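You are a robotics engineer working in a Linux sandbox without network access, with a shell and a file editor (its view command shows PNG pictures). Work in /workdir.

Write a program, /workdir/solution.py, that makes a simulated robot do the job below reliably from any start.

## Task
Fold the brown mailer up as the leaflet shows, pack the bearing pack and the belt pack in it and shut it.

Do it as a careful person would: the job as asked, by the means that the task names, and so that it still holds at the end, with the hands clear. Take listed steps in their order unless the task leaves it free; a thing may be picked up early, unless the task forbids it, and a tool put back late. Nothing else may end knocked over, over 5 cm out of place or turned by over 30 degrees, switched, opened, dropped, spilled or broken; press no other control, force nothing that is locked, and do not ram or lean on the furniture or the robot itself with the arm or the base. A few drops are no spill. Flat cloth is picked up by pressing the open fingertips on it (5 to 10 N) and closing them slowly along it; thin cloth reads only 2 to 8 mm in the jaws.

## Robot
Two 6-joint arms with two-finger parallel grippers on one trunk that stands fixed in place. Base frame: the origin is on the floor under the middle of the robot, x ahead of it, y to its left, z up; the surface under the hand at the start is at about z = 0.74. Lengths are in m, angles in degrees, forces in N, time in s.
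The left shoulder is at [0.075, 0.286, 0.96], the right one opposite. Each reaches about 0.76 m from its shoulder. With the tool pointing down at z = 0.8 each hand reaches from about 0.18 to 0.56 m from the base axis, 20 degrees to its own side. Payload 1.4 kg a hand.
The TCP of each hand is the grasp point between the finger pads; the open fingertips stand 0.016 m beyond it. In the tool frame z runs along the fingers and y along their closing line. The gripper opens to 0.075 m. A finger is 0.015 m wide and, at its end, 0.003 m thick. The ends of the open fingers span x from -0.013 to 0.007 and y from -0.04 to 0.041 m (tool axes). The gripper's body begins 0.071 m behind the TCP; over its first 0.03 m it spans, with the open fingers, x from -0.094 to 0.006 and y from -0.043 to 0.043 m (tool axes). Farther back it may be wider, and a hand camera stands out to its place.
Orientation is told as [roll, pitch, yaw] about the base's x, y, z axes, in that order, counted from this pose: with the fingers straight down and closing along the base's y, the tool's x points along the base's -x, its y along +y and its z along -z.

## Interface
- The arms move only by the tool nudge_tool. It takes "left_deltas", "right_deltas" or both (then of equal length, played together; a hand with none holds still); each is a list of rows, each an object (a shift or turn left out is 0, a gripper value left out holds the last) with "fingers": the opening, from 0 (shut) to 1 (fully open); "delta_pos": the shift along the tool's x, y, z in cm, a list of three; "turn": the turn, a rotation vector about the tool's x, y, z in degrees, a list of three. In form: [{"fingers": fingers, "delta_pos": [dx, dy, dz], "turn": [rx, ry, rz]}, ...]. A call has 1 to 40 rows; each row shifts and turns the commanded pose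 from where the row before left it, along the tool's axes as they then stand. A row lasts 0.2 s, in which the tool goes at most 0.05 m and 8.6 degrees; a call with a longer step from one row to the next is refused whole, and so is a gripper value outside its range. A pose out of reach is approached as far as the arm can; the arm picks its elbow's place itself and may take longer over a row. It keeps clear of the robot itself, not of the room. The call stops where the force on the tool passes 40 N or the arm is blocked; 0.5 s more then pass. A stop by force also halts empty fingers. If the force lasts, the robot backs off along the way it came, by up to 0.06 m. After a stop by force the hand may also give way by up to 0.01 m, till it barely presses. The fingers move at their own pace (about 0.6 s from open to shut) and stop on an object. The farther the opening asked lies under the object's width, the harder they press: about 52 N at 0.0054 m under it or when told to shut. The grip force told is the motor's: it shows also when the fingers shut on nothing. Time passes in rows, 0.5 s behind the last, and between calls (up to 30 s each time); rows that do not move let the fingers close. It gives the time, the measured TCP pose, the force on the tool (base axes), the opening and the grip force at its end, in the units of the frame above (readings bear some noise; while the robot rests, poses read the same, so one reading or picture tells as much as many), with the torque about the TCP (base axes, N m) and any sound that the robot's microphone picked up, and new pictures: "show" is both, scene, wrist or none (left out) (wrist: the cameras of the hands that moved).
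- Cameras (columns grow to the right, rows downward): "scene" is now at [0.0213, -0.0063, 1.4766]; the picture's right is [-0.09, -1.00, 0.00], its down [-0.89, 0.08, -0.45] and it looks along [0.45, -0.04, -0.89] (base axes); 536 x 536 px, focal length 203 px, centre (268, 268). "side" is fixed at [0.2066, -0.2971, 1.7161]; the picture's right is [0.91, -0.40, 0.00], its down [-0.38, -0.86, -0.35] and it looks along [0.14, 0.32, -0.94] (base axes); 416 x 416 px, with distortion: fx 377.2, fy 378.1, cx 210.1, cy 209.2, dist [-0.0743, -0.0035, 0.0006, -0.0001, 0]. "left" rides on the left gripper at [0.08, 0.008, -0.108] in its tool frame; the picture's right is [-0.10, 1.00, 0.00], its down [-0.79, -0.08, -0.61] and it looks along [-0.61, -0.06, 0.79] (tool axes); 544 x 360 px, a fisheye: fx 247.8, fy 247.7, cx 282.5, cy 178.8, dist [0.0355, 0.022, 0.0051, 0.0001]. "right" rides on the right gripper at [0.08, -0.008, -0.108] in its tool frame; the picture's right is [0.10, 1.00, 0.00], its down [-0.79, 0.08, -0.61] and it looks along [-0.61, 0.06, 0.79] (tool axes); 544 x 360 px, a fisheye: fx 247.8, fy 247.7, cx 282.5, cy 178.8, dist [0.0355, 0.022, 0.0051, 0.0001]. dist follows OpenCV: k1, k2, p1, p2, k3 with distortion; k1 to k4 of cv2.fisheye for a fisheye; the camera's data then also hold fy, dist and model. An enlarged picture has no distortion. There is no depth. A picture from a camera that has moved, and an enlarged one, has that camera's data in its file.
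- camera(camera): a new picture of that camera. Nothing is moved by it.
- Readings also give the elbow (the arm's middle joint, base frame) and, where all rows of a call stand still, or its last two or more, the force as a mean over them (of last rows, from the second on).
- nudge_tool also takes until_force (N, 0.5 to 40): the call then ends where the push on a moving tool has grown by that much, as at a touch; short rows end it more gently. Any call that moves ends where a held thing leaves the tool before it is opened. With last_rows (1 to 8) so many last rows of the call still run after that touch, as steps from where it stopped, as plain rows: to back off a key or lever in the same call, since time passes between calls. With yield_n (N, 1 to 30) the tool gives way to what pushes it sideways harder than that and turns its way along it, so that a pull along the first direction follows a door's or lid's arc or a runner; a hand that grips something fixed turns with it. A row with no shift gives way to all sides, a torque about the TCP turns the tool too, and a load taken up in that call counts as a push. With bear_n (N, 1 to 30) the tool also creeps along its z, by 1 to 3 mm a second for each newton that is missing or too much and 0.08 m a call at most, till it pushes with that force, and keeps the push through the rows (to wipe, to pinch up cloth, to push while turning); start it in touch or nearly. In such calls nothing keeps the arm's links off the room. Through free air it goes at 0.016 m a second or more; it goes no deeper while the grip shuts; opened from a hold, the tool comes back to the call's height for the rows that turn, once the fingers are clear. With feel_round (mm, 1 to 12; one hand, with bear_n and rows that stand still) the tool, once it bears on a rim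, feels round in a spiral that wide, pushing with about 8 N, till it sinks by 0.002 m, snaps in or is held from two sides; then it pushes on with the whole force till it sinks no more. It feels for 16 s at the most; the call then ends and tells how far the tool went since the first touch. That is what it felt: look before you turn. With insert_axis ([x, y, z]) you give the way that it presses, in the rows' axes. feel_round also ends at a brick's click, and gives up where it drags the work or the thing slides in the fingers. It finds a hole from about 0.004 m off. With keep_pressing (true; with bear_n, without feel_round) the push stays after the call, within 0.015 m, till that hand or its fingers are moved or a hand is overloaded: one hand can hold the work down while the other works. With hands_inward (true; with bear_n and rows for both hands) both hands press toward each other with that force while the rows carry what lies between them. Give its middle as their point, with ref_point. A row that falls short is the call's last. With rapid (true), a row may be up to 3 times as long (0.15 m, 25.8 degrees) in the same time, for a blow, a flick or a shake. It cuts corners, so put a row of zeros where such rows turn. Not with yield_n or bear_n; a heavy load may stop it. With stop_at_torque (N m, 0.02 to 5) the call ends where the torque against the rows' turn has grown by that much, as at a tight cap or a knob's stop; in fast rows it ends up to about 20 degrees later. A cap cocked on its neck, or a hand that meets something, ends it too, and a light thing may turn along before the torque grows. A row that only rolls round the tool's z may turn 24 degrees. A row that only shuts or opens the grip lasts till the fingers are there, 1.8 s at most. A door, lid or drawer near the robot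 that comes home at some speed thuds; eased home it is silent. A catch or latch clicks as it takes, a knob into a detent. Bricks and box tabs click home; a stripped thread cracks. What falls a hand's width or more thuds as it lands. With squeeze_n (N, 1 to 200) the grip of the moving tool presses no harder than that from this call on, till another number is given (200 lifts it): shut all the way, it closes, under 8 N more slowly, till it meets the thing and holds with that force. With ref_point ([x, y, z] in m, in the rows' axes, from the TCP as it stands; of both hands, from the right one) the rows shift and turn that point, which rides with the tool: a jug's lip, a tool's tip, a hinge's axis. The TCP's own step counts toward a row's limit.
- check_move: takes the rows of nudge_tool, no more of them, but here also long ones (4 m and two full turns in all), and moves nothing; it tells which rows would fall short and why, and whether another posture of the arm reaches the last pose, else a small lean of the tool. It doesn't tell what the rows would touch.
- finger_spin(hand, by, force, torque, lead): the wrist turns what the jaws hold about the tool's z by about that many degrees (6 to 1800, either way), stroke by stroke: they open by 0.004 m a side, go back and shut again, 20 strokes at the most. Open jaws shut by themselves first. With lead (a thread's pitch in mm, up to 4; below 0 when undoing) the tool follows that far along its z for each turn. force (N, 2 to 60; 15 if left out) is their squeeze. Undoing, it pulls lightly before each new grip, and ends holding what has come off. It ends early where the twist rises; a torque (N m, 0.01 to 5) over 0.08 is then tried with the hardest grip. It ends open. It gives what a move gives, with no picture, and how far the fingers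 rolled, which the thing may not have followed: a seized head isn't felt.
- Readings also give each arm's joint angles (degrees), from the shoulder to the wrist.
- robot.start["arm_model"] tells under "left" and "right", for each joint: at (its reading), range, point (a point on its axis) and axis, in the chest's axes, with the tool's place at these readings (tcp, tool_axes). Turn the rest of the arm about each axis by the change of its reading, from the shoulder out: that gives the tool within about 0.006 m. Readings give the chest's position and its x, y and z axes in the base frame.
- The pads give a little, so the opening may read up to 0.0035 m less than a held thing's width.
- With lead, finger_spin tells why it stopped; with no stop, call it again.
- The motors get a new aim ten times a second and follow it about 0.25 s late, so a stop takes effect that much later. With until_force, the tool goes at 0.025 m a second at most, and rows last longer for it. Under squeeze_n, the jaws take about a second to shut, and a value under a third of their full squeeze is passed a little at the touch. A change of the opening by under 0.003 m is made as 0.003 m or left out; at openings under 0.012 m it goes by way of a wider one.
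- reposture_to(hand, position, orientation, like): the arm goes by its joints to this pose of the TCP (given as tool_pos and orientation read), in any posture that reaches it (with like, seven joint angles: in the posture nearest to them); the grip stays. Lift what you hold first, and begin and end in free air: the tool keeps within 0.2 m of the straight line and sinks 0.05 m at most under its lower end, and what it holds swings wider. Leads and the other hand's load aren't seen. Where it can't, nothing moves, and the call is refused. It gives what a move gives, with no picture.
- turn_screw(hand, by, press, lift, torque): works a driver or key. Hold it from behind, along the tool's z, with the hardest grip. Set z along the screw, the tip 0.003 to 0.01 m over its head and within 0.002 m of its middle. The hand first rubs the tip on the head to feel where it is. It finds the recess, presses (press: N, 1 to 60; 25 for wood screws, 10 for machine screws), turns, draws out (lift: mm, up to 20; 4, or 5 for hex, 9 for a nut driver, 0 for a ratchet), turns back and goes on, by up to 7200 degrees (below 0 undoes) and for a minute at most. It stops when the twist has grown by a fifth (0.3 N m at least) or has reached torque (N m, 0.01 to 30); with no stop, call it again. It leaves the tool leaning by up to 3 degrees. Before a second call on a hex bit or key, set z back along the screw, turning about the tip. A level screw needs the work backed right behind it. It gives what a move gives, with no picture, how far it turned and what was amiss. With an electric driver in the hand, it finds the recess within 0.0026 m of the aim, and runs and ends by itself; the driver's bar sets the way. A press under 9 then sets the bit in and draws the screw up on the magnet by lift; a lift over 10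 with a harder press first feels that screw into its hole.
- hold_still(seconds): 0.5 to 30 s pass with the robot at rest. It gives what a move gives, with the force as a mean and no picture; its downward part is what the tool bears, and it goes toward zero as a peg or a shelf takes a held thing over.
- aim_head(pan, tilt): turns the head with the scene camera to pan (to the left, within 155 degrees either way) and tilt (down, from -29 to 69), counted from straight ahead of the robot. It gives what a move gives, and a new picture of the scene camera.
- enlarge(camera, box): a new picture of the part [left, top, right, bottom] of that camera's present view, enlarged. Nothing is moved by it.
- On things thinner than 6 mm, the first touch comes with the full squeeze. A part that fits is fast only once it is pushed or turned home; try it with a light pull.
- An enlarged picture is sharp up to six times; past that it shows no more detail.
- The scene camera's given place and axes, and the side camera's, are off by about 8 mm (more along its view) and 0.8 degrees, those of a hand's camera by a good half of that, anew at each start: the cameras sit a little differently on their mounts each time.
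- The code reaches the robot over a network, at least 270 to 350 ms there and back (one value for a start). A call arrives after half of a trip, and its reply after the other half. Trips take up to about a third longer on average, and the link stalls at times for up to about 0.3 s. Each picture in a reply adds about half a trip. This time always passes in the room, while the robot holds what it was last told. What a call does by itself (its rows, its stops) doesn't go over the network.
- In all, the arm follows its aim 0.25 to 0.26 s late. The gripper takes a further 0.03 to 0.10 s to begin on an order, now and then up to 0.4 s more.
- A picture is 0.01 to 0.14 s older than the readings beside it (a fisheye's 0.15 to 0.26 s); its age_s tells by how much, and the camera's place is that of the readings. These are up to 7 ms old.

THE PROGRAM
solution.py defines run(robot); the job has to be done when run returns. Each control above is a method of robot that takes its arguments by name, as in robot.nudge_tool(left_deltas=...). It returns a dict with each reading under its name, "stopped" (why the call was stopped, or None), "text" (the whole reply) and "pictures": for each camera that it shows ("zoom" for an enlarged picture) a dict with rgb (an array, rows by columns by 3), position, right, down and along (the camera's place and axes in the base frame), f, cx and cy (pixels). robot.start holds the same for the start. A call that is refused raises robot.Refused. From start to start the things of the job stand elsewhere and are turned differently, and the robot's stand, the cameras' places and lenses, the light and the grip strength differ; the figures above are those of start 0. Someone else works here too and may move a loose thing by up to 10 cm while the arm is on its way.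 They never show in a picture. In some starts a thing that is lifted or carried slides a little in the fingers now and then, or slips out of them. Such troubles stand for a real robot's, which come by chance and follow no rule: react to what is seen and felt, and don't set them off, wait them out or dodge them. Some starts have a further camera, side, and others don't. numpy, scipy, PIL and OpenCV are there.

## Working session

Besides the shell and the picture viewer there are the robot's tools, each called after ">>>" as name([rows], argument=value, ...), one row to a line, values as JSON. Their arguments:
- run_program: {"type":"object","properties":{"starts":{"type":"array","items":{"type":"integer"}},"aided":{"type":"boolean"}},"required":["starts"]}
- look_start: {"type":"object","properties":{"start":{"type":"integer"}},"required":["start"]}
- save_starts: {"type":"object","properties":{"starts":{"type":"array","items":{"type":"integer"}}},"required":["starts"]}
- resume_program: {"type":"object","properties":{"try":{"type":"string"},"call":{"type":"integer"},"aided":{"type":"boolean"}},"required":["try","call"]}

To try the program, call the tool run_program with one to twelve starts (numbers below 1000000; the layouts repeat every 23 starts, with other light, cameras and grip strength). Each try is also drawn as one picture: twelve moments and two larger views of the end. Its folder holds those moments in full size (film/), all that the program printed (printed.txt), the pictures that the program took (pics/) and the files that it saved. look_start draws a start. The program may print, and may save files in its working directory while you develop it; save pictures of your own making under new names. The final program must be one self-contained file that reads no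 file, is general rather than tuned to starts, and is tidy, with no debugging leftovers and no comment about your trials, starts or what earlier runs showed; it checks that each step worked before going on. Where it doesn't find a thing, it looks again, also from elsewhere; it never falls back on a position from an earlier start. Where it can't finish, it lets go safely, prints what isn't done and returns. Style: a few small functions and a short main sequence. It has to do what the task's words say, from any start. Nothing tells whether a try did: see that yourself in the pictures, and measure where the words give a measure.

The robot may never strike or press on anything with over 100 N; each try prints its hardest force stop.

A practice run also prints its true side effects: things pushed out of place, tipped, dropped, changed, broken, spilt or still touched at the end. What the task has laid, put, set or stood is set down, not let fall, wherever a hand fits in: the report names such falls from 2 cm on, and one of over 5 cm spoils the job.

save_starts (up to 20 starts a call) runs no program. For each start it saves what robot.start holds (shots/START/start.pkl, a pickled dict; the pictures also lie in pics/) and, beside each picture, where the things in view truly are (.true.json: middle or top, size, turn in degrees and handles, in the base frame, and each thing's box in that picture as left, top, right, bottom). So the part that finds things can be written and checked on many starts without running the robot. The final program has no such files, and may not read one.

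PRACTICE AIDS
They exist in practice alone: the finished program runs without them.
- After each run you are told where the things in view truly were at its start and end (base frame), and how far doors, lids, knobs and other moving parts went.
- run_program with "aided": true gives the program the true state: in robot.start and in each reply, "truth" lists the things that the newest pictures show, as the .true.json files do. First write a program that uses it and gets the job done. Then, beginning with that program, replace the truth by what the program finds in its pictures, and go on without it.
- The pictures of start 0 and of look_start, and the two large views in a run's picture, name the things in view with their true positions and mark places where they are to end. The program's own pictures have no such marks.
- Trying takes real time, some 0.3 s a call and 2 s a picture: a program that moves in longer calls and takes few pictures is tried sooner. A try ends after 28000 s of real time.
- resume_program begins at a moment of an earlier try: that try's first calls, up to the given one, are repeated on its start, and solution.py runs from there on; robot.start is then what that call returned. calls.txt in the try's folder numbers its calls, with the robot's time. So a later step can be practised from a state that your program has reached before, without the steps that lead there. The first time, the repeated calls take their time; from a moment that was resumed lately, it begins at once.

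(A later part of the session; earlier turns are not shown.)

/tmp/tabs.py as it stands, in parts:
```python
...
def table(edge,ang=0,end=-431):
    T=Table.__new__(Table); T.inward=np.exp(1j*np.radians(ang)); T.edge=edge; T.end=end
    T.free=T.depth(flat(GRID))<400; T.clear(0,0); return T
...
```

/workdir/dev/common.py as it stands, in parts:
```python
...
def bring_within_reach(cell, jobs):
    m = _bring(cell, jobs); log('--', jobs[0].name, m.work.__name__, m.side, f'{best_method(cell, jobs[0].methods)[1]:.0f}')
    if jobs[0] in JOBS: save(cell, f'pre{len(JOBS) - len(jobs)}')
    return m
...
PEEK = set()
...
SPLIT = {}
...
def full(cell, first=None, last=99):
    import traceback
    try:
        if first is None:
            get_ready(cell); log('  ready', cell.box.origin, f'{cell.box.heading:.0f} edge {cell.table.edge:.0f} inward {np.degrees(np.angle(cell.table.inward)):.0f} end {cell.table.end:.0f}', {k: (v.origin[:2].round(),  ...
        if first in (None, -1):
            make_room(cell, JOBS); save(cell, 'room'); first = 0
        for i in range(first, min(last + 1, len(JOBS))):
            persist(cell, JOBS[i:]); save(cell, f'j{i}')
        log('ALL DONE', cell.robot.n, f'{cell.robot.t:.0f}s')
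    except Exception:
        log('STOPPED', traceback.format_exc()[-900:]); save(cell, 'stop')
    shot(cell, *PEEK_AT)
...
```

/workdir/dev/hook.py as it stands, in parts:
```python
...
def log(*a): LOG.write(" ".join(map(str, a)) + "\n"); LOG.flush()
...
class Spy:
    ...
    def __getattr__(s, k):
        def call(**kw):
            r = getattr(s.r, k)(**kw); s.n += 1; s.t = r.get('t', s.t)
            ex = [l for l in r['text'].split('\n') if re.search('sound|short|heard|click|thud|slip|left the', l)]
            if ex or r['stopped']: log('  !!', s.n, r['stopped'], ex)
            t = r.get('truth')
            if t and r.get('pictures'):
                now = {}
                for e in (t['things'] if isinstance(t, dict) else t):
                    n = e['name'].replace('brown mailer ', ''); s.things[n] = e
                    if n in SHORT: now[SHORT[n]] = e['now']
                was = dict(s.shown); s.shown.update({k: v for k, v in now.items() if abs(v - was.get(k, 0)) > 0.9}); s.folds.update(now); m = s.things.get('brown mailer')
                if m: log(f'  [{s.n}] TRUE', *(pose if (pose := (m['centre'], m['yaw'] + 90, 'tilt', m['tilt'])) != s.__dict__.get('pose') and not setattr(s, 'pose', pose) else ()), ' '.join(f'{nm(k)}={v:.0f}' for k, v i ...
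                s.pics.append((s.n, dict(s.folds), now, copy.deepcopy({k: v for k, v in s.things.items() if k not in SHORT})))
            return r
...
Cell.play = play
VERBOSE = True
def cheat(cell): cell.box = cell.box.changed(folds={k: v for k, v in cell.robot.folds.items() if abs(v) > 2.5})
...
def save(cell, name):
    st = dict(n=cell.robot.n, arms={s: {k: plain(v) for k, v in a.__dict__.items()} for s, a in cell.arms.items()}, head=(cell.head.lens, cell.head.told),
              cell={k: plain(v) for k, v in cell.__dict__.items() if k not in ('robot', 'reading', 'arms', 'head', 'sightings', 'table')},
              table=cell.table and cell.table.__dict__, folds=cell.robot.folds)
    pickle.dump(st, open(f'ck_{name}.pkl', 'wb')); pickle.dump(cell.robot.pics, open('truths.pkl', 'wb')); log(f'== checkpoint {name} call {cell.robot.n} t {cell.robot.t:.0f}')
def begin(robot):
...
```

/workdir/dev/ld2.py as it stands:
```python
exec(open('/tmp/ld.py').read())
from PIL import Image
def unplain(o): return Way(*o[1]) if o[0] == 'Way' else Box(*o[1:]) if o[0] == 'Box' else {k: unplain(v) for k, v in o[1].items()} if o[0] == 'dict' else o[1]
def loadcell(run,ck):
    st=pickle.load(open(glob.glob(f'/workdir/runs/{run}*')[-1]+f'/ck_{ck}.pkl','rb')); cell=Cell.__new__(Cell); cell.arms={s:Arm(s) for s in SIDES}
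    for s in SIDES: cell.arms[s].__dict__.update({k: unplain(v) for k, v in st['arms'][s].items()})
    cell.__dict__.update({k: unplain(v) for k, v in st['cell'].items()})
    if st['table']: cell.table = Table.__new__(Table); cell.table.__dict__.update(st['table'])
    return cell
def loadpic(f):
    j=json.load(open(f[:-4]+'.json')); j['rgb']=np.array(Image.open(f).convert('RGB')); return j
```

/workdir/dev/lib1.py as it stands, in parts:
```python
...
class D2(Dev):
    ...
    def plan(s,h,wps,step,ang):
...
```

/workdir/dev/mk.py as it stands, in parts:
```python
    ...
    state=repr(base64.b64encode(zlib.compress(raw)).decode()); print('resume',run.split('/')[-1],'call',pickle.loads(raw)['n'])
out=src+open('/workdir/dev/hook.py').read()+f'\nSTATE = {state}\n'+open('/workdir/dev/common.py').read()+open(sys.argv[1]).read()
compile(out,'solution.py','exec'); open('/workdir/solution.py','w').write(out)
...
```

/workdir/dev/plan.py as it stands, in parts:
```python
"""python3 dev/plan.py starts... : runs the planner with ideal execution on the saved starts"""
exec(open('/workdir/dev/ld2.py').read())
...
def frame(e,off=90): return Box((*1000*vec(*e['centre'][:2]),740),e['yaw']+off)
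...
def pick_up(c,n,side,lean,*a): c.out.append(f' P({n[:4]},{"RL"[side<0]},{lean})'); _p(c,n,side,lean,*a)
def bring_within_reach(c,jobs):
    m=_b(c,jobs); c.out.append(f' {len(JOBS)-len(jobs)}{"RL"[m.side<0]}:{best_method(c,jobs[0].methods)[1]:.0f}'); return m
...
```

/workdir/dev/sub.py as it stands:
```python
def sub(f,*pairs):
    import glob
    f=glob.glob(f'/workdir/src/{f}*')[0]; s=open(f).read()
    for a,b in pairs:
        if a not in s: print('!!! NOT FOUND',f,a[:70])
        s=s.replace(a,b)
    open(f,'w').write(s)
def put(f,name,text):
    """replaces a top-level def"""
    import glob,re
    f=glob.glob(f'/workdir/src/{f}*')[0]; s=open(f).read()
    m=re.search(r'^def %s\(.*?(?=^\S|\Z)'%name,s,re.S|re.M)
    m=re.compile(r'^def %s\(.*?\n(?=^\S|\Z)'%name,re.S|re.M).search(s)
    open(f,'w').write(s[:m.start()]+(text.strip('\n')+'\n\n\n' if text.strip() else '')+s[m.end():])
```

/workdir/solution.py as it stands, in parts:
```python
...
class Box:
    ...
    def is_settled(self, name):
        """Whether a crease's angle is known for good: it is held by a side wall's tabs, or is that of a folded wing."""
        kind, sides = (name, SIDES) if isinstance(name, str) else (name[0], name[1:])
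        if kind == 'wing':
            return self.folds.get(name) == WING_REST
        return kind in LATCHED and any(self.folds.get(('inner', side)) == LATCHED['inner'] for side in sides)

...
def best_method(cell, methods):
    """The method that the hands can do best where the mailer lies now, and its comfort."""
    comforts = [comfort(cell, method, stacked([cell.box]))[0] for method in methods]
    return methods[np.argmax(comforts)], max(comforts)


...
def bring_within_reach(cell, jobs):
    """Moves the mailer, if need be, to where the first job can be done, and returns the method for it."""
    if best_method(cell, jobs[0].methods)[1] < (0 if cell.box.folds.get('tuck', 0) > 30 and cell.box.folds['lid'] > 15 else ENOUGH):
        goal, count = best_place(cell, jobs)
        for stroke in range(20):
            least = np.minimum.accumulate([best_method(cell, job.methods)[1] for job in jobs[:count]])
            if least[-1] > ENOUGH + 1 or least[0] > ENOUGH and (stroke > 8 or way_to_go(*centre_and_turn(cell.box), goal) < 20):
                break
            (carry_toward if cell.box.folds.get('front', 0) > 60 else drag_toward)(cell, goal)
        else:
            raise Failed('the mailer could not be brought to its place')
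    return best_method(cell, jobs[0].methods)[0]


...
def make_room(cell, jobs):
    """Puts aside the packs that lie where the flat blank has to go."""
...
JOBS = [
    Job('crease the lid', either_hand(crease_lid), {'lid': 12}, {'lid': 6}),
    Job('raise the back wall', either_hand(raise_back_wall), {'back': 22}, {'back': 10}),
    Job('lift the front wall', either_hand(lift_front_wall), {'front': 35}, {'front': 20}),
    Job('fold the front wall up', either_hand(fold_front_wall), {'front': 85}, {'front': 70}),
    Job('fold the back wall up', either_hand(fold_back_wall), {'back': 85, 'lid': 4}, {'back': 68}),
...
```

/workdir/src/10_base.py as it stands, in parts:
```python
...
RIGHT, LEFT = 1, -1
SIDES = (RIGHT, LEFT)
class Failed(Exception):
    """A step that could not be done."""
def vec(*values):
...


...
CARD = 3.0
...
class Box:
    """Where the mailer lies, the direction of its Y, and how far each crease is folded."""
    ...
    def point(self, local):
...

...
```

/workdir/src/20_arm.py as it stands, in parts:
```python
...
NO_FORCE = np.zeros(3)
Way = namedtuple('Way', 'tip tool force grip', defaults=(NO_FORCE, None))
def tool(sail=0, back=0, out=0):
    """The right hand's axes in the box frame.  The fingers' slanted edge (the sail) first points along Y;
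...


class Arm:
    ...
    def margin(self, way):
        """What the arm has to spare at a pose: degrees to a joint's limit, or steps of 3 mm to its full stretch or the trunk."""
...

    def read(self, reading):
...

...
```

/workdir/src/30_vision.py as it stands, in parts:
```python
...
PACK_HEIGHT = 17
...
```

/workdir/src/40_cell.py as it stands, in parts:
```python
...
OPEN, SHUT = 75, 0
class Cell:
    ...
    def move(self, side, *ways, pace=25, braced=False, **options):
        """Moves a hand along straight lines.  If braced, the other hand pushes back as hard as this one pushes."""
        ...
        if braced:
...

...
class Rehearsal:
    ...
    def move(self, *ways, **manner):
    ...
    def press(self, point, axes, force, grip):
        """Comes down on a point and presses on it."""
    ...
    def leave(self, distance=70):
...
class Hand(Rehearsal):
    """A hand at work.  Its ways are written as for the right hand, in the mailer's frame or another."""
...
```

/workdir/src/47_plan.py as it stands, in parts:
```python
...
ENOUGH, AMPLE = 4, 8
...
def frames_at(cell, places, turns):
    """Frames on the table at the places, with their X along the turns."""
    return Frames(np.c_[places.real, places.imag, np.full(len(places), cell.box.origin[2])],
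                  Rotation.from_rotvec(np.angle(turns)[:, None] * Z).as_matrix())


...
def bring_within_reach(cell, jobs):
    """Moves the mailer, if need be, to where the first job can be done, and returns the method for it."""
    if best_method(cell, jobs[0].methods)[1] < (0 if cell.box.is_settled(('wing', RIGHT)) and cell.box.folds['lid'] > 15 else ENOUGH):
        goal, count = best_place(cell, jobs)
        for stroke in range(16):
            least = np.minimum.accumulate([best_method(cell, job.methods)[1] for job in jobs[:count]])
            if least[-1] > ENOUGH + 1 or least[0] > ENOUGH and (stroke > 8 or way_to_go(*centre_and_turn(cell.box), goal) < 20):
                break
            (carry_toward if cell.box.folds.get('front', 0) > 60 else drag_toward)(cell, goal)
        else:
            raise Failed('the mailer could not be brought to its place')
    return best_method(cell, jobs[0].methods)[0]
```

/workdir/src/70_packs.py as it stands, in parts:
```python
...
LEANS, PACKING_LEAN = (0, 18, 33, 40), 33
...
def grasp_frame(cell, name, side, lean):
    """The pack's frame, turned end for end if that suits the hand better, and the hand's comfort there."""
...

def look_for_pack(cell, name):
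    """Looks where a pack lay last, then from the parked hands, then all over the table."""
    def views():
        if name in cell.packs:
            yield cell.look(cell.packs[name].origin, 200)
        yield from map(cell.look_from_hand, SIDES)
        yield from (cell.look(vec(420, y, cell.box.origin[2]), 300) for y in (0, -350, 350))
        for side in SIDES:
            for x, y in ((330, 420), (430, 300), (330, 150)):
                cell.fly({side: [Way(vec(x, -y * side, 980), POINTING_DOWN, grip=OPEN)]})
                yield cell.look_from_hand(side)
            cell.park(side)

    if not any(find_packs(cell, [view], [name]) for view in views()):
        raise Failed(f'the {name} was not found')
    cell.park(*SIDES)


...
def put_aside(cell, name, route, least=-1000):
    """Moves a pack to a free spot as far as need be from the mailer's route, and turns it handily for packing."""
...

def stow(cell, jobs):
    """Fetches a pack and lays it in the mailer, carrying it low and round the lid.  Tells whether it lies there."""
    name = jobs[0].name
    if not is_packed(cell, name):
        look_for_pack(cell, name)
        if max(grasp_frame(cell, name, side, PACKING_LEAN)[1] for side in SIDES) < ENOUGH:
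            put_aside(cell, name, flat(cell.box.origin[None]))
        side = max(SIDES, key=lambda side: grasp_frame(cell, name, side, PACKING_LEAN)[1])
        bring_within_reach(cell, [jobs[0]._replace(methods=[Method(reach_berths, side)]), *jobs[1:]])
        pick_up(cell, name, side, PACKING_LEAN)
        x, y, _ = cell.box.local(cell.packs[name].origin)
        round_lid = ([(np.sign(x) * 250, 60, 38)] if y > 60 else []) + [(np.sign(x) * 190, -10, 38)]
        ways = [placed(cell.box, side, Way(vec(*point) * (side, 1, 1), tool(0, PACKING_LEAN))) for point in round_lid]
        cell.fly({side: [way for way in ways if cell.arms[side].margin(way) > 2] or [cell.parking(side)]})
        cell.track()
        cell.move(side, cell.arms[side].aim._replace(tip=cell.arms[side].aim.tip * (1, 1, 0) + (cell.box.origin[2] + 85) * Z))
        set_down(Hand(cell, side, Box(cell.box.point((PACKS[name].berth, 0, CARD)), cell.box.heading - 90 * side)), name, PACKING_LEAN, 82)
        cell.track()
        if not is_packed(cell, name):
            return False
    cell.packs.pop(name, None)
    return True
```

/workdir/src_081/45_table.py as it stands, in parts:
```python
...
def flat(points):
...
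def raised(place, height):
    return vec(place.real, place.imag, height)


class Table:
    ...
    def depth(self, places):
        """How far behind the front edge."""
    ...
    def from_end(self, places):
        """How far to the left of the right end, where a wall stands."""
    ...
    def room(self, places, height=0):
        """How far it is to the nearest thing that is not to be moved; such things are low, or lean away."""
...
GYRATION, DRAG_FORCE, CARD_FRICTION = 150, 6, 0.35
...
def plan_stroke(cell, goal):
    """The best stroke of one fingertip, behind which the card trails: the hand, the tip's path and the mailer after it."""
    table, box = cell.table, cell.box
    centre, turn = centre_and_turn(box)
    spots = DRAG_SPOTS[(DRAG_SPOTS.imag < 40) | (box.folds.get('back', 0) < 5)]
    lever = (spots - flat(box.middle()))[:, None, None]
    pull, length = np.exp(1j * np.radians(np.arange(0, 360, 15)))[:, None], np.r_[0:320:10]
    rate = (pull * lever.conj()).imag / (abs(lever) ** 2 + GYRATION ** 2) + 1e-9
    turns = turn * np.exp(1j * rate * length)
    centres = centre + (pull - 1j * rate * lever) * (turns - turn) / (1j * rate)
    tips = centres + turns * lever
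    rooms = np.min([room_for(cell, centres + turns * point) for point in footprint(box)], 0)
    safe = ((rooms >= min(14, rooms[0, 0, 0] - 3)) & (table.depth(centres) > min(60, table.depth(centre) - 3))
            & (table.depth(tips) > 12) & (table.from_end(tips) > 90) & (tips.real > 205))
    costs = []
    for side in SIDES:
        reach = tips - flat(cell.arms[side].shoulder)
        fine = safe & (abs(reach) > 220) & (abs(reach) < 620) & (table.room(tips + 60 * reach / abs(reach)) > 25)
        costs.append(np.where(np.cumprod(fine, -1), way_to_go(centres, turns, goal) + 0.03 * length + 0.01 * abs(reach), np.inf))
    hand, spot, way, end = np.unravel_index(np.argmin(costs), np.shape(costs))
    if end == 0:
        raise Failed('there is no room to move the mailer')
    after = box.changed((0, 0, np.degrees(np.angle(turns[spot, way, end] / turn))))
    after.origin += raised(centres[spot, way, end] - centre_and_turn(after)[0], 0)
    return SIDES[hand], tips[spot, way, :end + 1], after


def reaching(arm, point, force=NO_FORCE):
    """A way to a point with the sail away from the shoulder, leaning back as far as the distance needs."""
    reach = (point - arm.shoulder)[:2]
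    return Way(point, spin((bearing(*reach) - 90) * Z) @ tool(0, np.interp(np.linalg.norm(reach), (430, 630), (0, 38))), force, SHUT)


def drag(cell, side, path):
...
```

```bash
cd /workdir && ls shots/12/pics shots/6/pics shots/19/pics | tr '\n' ' '; python3 - <<'EOF'
from PIL import Image
import glob,numpy as np
fs=[f for s in (12,6) for f in sorted(glob.glob(f'/workdir/shots/{s}/pics/*.png')) if 'left' not in f and 'side' not in f]
W=Image.new('RGB',(1400,1160))
for k,f in enumerate(fs):
    i=Image.open(f).convert('RGB'); i=i.resize((700,int(700*i.height/i.width))); a=np.array(i)/255.
    W.paste(Image.fromarray((np.clip(a*1.2,0,1)**0.75*255).astype('uint8')),(700*(k//2),0 if 'scene' in f else 700))
W.save('/tmp/a.png')
EOF
```

```text
shots/12/pics: 000_left.json 000_left.png 000_left.true.json 000_right.json 000_right.png 000_right.true.json 000_scene.json 000_scene.png 000_scene.true.json 000_side.json 000_side.png 000_side.true.json  shots/19/pics: 000_left.json 000_left.png 000_left.true.json 000_right.json 000_right.png 000_right.true.json 000_scene.json 000_scene.png 000_scene.true.json 000_side.json 000_side.png 000_side.true.json  shots/6/pics: 000_left.json 000_left.png 000_left.true.json 000_right.json 000_right.png 000_right.true.json 000_scene.json 000_scene.png 000_scene.true.json 000_side.json 000_side.png 000_side.true.json 
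```

View /tmp/a.png

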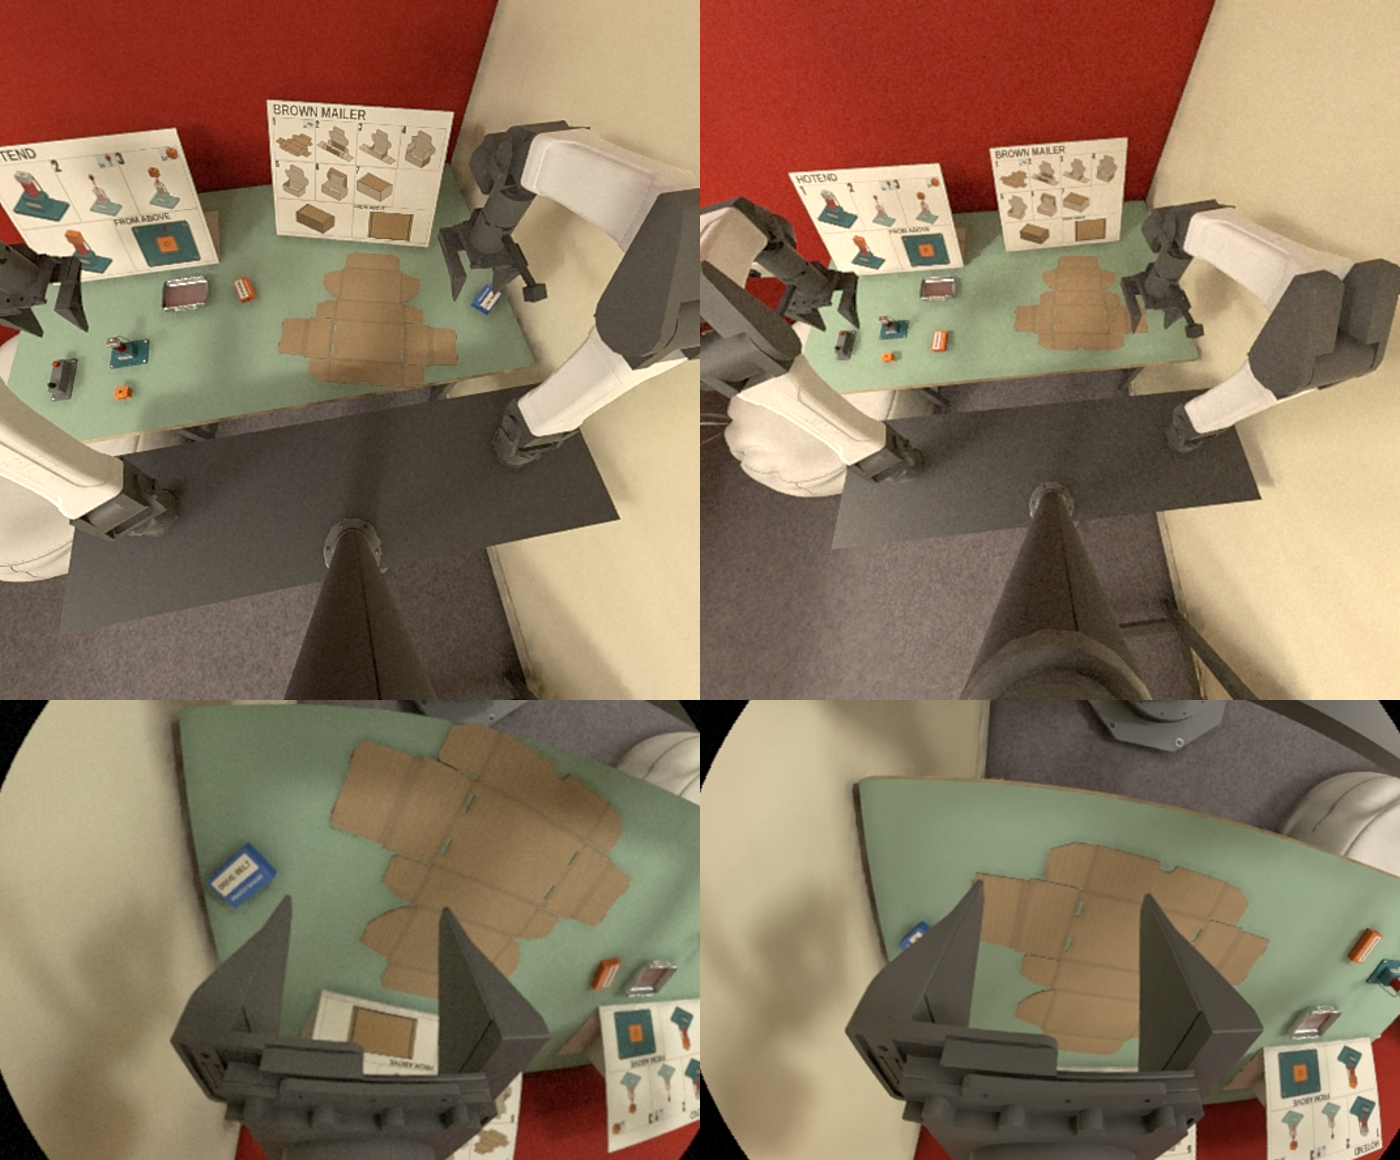

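```bash
cd /workdir && cat > /tmp/e.py <<'EOF'
exec(open('/workdir/dev/sub.py').read())
sub('45',("    return vec(place.real, place.imag, height)","    return np.stack(np.broadcast_arrays(np.real(place), np.imag(place), height), -1)"),
 ("""            & (table.depth(tips) > 12) & (table.from_end(tips) > 90) & (tips.real > 205))
    costs = []
    for side in SIDES:
        reach = tips - flat(cell.arms[side].shoulder)
        fine = safe & (abs(reach) > 220) & (abs(reach) < 620) & (table.room(tips + 60 * reach / abs(reach)) > 25)
""","""            & (table.depth(tips) > 12) & (table.from_end(tips) > 90))
    costs = []
    for arm in cell.arms.values():
        reach = tips - flat(arm.shoulder)
        fine = safe & (abs(reach) > 220) & (abs(reach) < 620) & (table.room(tips + 60 * reach / abs(reach)) > 25)
        for height, force in ((45, 0), (CARD, DRAG_FORCE)):
            fine[fine] = arm.margin(reaching(arm, raised(tips[fine], box.origin[2] + height), force * raised(CARD_FRICTION * (pull * turns)[fine], -1))) > 4
"""))
put('45','reaching','''def reaching(arm, point, force=NO_FORCE):
    """A way to a point with the sail away from the shoulder, leaning back as far as the distance needs.  Takes arrays too."""
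    reach = flat(point - arm.shoulder)
    angles = np.stack([np.angle(reach, deg=True) - 90, np.interp(abs(reach), (430, 630), (0, 38))], -1)
    return Way(point, Rotation.from_euler('ZX', angles, degrees=True).as_matrix() @ tool(), force, SHUT)
''')
sub('47',("np.c_[places.real, places.imag, np.full(len(places), cell.box.origin[2])],\n                  Rotation","raised(places, cell.box.origin[2]), Rotation"))
sub('70',("""        look_for_pack(cell, name)
        if max(grasp_frame(cell, name, side, PACKING_LEAN)[1] for side in SIDES) < ENOUGH:
            put_aside(cell, name, flat(cell.box.origin[None]))
        side = max(SIDES, key=lambda side: grasp_frame(cell, name, side, PACKING_LEAN)[1])
""","""        side = make_handy(cell, name)
"""),("def stow(cell, jobs):",'''def draw_from_wall(hand):
    hand.press(PACK_HEIGHT * Z, tool(90, 33), 4, SHUT)
    hand.move(*[Way(vec(x, 0, PACK_HEIGHT), tool(90, 33), vec(1.5, 0, -4)) for x in (10, 80)], pace=12)
    hand.leave(50)


def make_handy(cell, name):
    """Finds a pack, shifts it if no hand can grip it well where it lies, and returns the hand that is to pack it."""
    def best_hand():
        return max((grasp_frame(cell, name, side, PACKING_LEAN)[1], side) for side in SIDES)

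    look_for_pack(cell, name)
    if best_hand()[0] < ENOUGH + 2 and cell.table.from_end(flat(cell.packs[name].origin)) < 100:
        draw_from_wall(Hand(cell, RIGHT, Box(cell.packs[name].origin, np.angle(cell.table.inward, deg=True) + 180)))
        look_for_pack(cell, name)
    if best_hand()[0] < ENOUGH:
        put_aside(cell, name, flat(cell.box.origin[None]))
    if best_hand()[0] < 0:
        raise Failed(f'the {name} is out of reach')
    return best_hand()[1]


def stow(cell, jobs):'''))
s=open('dev/plan.py').read()
s=s.replace("def bring_within_reach(c,jobs):","_w=draw_from_wall\ndef draw_from_wall(h): h.cell.out.append(' WALL'); _w(h); p=h.cell.packs['belt pack']; p.origin=h.frame.point((75,0,0))\ndef bring_within_reach(c,jobs):")
s=s.replace("{4:183,","{3:233,5:183,9:233,10:283,2:233,18:233,8:183,4:183,")
open('dev/plan.py','w').write(s)
EOF
python3 /tmp/e.py; (python3 dev/plan.py 0 1 2 3 4 5 6 7 8 9 11 13 > /tmp/p1.txt 2>&1 &  python3 dev/plan.py 10 12 15 16 17 18 19 20 21 14 22 > /tmp/p2.txt 2>&1; wait); cat /tmp/p1.txt /tmp/p2.txt
```

```text
0 e233 a0 end-429:  P(belt,R,33) P(bear,L,0)d 1L:7 2L:9 3R:13 4R:11c 5L:14 6R:10 7L:13 8R:12 9R:9 10L:15 11L:9 12R:20 P(belt,R,33) 13L:20 P(bear,L,33) 14R:4 15R:7 16L:20 (7s)
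1 e232 a0 end-477:  P(belt,R,33) P(bear,L,0)d 1R:8 2R:7 3L:11 4L:10c 5L:10 6R:9 7L:9 8R:12 9R:9 10L:18 11L:9 12R:20 P(belt,R,33) 13L:20 P(bear,L,33) 14R:4 15R:5 16L:18 (6s)
2 e233 a0 end-479:  P(belt,R,0) P(bear,L,0)dd 1L:13 2L:10 3R:12dd 4L:14 5R:13 6R:12c 7L:9 8R:12 9R:9 10L:18 11L:9 12R:20 P(belt,R,33) 13L:20 P(bear,L,33) 14R:4 15R:5 16L:17 (10s)
3 e233 a0 end-479:  P(belt,R,33) P(bear,L,0)d 1R:8 2R:8 3L:13 4L:12c 5L:13 6R:12 7L:12 8R:12 9R:9 10L:15 11L:9 12R:20 P(belt,R,33) 13L:20 P(bear,L,33)c 14R:13 15R:16 16L:17 (8s)
4 e167 a2 end-451:  P(belt,R,33) P(bear,L,0)d 1R:13d 2R:15 3L:15 4L:14c 5L:14 6R:10 7L:8 8R:12 9R:8 10L:11 11L:5 12R:17 P(belt,R,33) 13L:17 P(bear,L,33) 14R:4c 15R:15 16L:20 (8s)
5 e183 a0 end-479:  P(bear,L,0)d 1R:16 2R:8 3L:10d 4L:15 5R:12 6R:10c 7L:12 8R:12 9R:9 10L:15 11L:9 12R:20 P(belt,R,33) 13L:20 P(bear,L,33)c 14L:13 15L:16 16R:16 (7s)
6 e274 a-0 end-479:  P(bear,L,0)dd 1R:8 2R:7 3L:12 4L:11c 5R:13 6R:12 7L:11 8R:12 9R:9 10L:16 11L:10 WALL 12R:20 P(belt,R,33) 13L:20 P(bear,L,33)c 14R:13 15R:16 16L:16 (7s)
7 e233 a0 end-479:  P(belt,R,18) P(bear,L,0)dd 1L:16 2L:9 3R:10dd 4L:13 5R:14 6R:13c 7L:9 8R:12 9R:9 10L:18 11L:9 12R:20 P(belt,R,33) 13L:20 P(bear,L,33) 14R:4 15R:5 16L:17 (7s)
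8 e183 a0 end-479:  P(belt,R,33) P(bear,L,0)d 1R:9 2R:7 3L:13 4L:12c 5R:13 6R:12 7L:12 8R:12 9R:9 10L:15 11L:9 12R:20 P(belt,R,33) 13L:20 P(bear,L,33)c 14L:13 15L:16 16R:16 (8s)
9 e233 a0 end-479:  P(belt,R,18) P(bear,L,0)d 1R:8 2R:8 3L:12 4L:11c 5L:13 6R:12 7L:12 8R:12 9R:9 10L:15 11L:9 12R:20 P(belt,R,33) 13L:20 P(bear,L,33)c 14R:13 15R:16 16L:17 (8s)
11 e310 a-45 end-430:  P(bear,R,33)d 1R:11 2R:7 FAILED raise the back wall: the left hand cannot reach its work raise_back_wall>press>move>move>check_reach (4s)
13 e380 a-45 end-430:  FAILED make room: there is no place on the table where both hands reach the mailer best_place (0s)
10 e283 a0 end-479:  P(belt,R,0) P(bear,L,0)dd 1L:15 2L:8 3R:12dd 4L:10 5R:10 6R:9c 7L:13 8R:15 9R:9 10L:15 11L:9 12R:20 P(belt,R,33) 13L:20 P(bear,L,33)c 14R:13 15R:16 16L:17 (8s)
12 e233 a0 end-479:  P(bear,L,18)dd 1R:9 2R:8 3L:13 4L:11c 5L:13 6R:12 7L:12 8R:12 9R:9 10L:15 11L:9 WALL 12R:20 P(belt,R,33) 13L:20 P(bear,L,33)c 14R:13 15R:16 16L:17 (7s)
15 e333 a0 end-479:  P(belt,R,18) P(bear,L,18)ddddd 1R:7 2R:9 3L:9 4L:8c 5L:13 6R:12 7L:12 8R:12 9R:9 10L:15 11L:9 12R:20 P(belt,R,33) 13L:20 P(bear,L,33)c 14R:13 15R:16 16L:17 (8s)
16 e283 a0 end-479:  P(bear,L,33)dd 1R:12 2R:9 3L:10 4L:5c 5L:13 6R:12 7L:12 8R:12 9R:9 10L:15 11L:9 12R:20 P(belt,R,33) 13L:20 P(bear,L,33)c 14R:13 15R:16 16L:17 (7s)
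17 e283 a0 end-429:  P(belt,R,18) P(bear,L,0)d 1L:11 2L:9 3R:13dd 4L:13 5R:16 6R:14c 7L:13 8R:12 9R:9 10L:15 11L:9 12R:20 P(belt,R,33) 13L:20 P(bear,L,33) 14R:4 15R:7 16L:20 (7s)
18 e233 a0 end-479:  P(bear,L,0)d 1L:11 2L:8 3R:10 4R:9c 5L:13 6R:12 7L:12 8R:12 9R:9 10L:15 11L:9 12R:20 P(belt,R,33) 13L:20 P(bear,L,33)c 14R:13 15R:16 16L:17 (8s)
19 e283 a0 end-479:  P(bear,L,18)ddd 1R:10 2R:9 3L:10 4L:8c 5L:13 6R:12 7L:12 8R:12 9R:9 10L:15 11L:9 WALL 12R:20 P(belt,R,33) 13L:20 P(bear,L,33)c 14R:13 15R:16 16L:17 (9s)
20 e183 a0 end-429:  P(belt,R,33) P(bear,L,0)ddd 1R:10 2R:10 3L:10d 4L:14 5R:7 6R:6c 7L:13 8R:12 9R:9 10L:15 11L:9 12R:20 P(belt,R,33) 13L:20 P(bear,L,33) 14R:4 15R:7 16L:20 (7s)
21 e333 a0 end-479:  P(bear,L,0)ddddd 1L:5 2L:9 3R:9 4R:8c 5L:13 6R:12 7L:12 8R:12 9R:9 10L:15 11L:9 12R:20 P(belt,R,33) 13L:20 P(bear,L,33)c 14R:13 15R:16 16L:17 (9s)
14 e380 a-45 end-430:  FAILED make room: there is no place on the table where both hands reach the mailer best_place (0s)
22 e400 a-45 end-430:  FAILED make room: there is no place on the table where both hands reach the mailer best_place (0s)
```

```bash
cd /workdir && cat > /tmp/e.py <<'EOF'
exec(open('/workdir/dev/sub.py').read())
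sub('47',("""    if best_method(cell, jobs[0].methods)[1] < (0 if cell.box.is_settled(('wing', RIGHT)) and cell.box.folds['lid'] > 15 else ENOUGH):
""","""    can_carry, too_late = cell.box.folds.get('front', 0) > 60, cell.box.is_settled(('wing', RIGHT)) and cell.box.folds['lid'] > 15
    if best_method(cell, jobs[0].methods)[1] < ENOUGH + can_carry and not too_late:
"""),("(carry_toward if cell.box.folds.get('front', 0) > 60 else drag_toward)","(carry_toward if can_carry else drag_toward)"))
s=open('dev/common.py').read()
s=s.replace("""        if first in (None, -1):
            make_room(cell, JOBS); save(cell, 'room'); first = 0
        for i in range(first, min""","""        for i in range(first or 0, min""")
s=s.replace("if jobs[0] in JOBS: save(cell, f'pre{len(JOBS) - len(jobs)}')","if jobs[0] in JOBS: save(cell, f'pre{len(JOBS) - len(jobs)}_{cell.robot.n}')")
s+='''_wall = draw_from_wall
def draw_from_wall(hand): log('  wall'); _wall(hand)
_pbw = push_back_wall
def push_back_wall(hand, over, force=0):
    if isinstance(hand, Hand): log('  push back wall', over)
    _pbw(hand, over, force)
'''
open('dev/common.py','w').write(s)
s=open('dev/hook.py').read()
s=s.replace("        def call(**kw):\n","        def call(**kw):\n            if s.t > CAP and k != 'enlarge': raise TimeoutError('cap')\n").replace("VERBOSE = True","VERBOSE = True; CAP = 1350")
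open('dev/hook.py','w').write(s)
EOF
python3 /tmp/e.py; cat > dev/f.py <<'EOF'
SPLIT['lift_front_wall'] = 6; PEEK |= {'fold_back_wall', 'shut_lid', 'roll_flat_flap', 'roll_curled_flap'}
def run(robot): full(begin(robot))
EOF
python3 dev/plan.py 0 4 17; python3 dev/mk.py dev/f.py; rm -rf src_089; cp -r src src_089; python3 -m pyflakes solution.py 2>/dev/null | head
```

```text
0 e233 a0 end-429:  P(belt,R,33) P(bear,L,0)d 1L:7 2L:9 3R:13 4R:11c 5L:14 6R:10 7L:13 8R:12 9R:9 10L:15 11L:9 12R:20 P(belt,R,33) 13L:20 P(bear,L,33)c 14R:13 15L:14 16L:17 (10s)
4 e167 a2 end-451:  P(belt,R,33) P(bear,L,0)d 1R:13d 2R:15 3L:15 4L:14c 5L:14 6R:10 7L:8 8R:12 9R:8 10L:11 11L:5 12R:17 P(belt,R,33) 13L:17 P(bear,L,33)c 14R:12 15R:13 16L:19 (6s)
17 e283 a0 end-429:  P(belt,R,18) P(bear,L,0)d 1L:11 2L:9 3R:13dd 4L:13 5R:16 6R:14c 7L:13 8R:12 9R:9 10L:15 11L:9 12R:20 P(belt,R,33) 13L:20 P(bear,L,33)c 14R:13 15L:14 16L:17 (8s)
```

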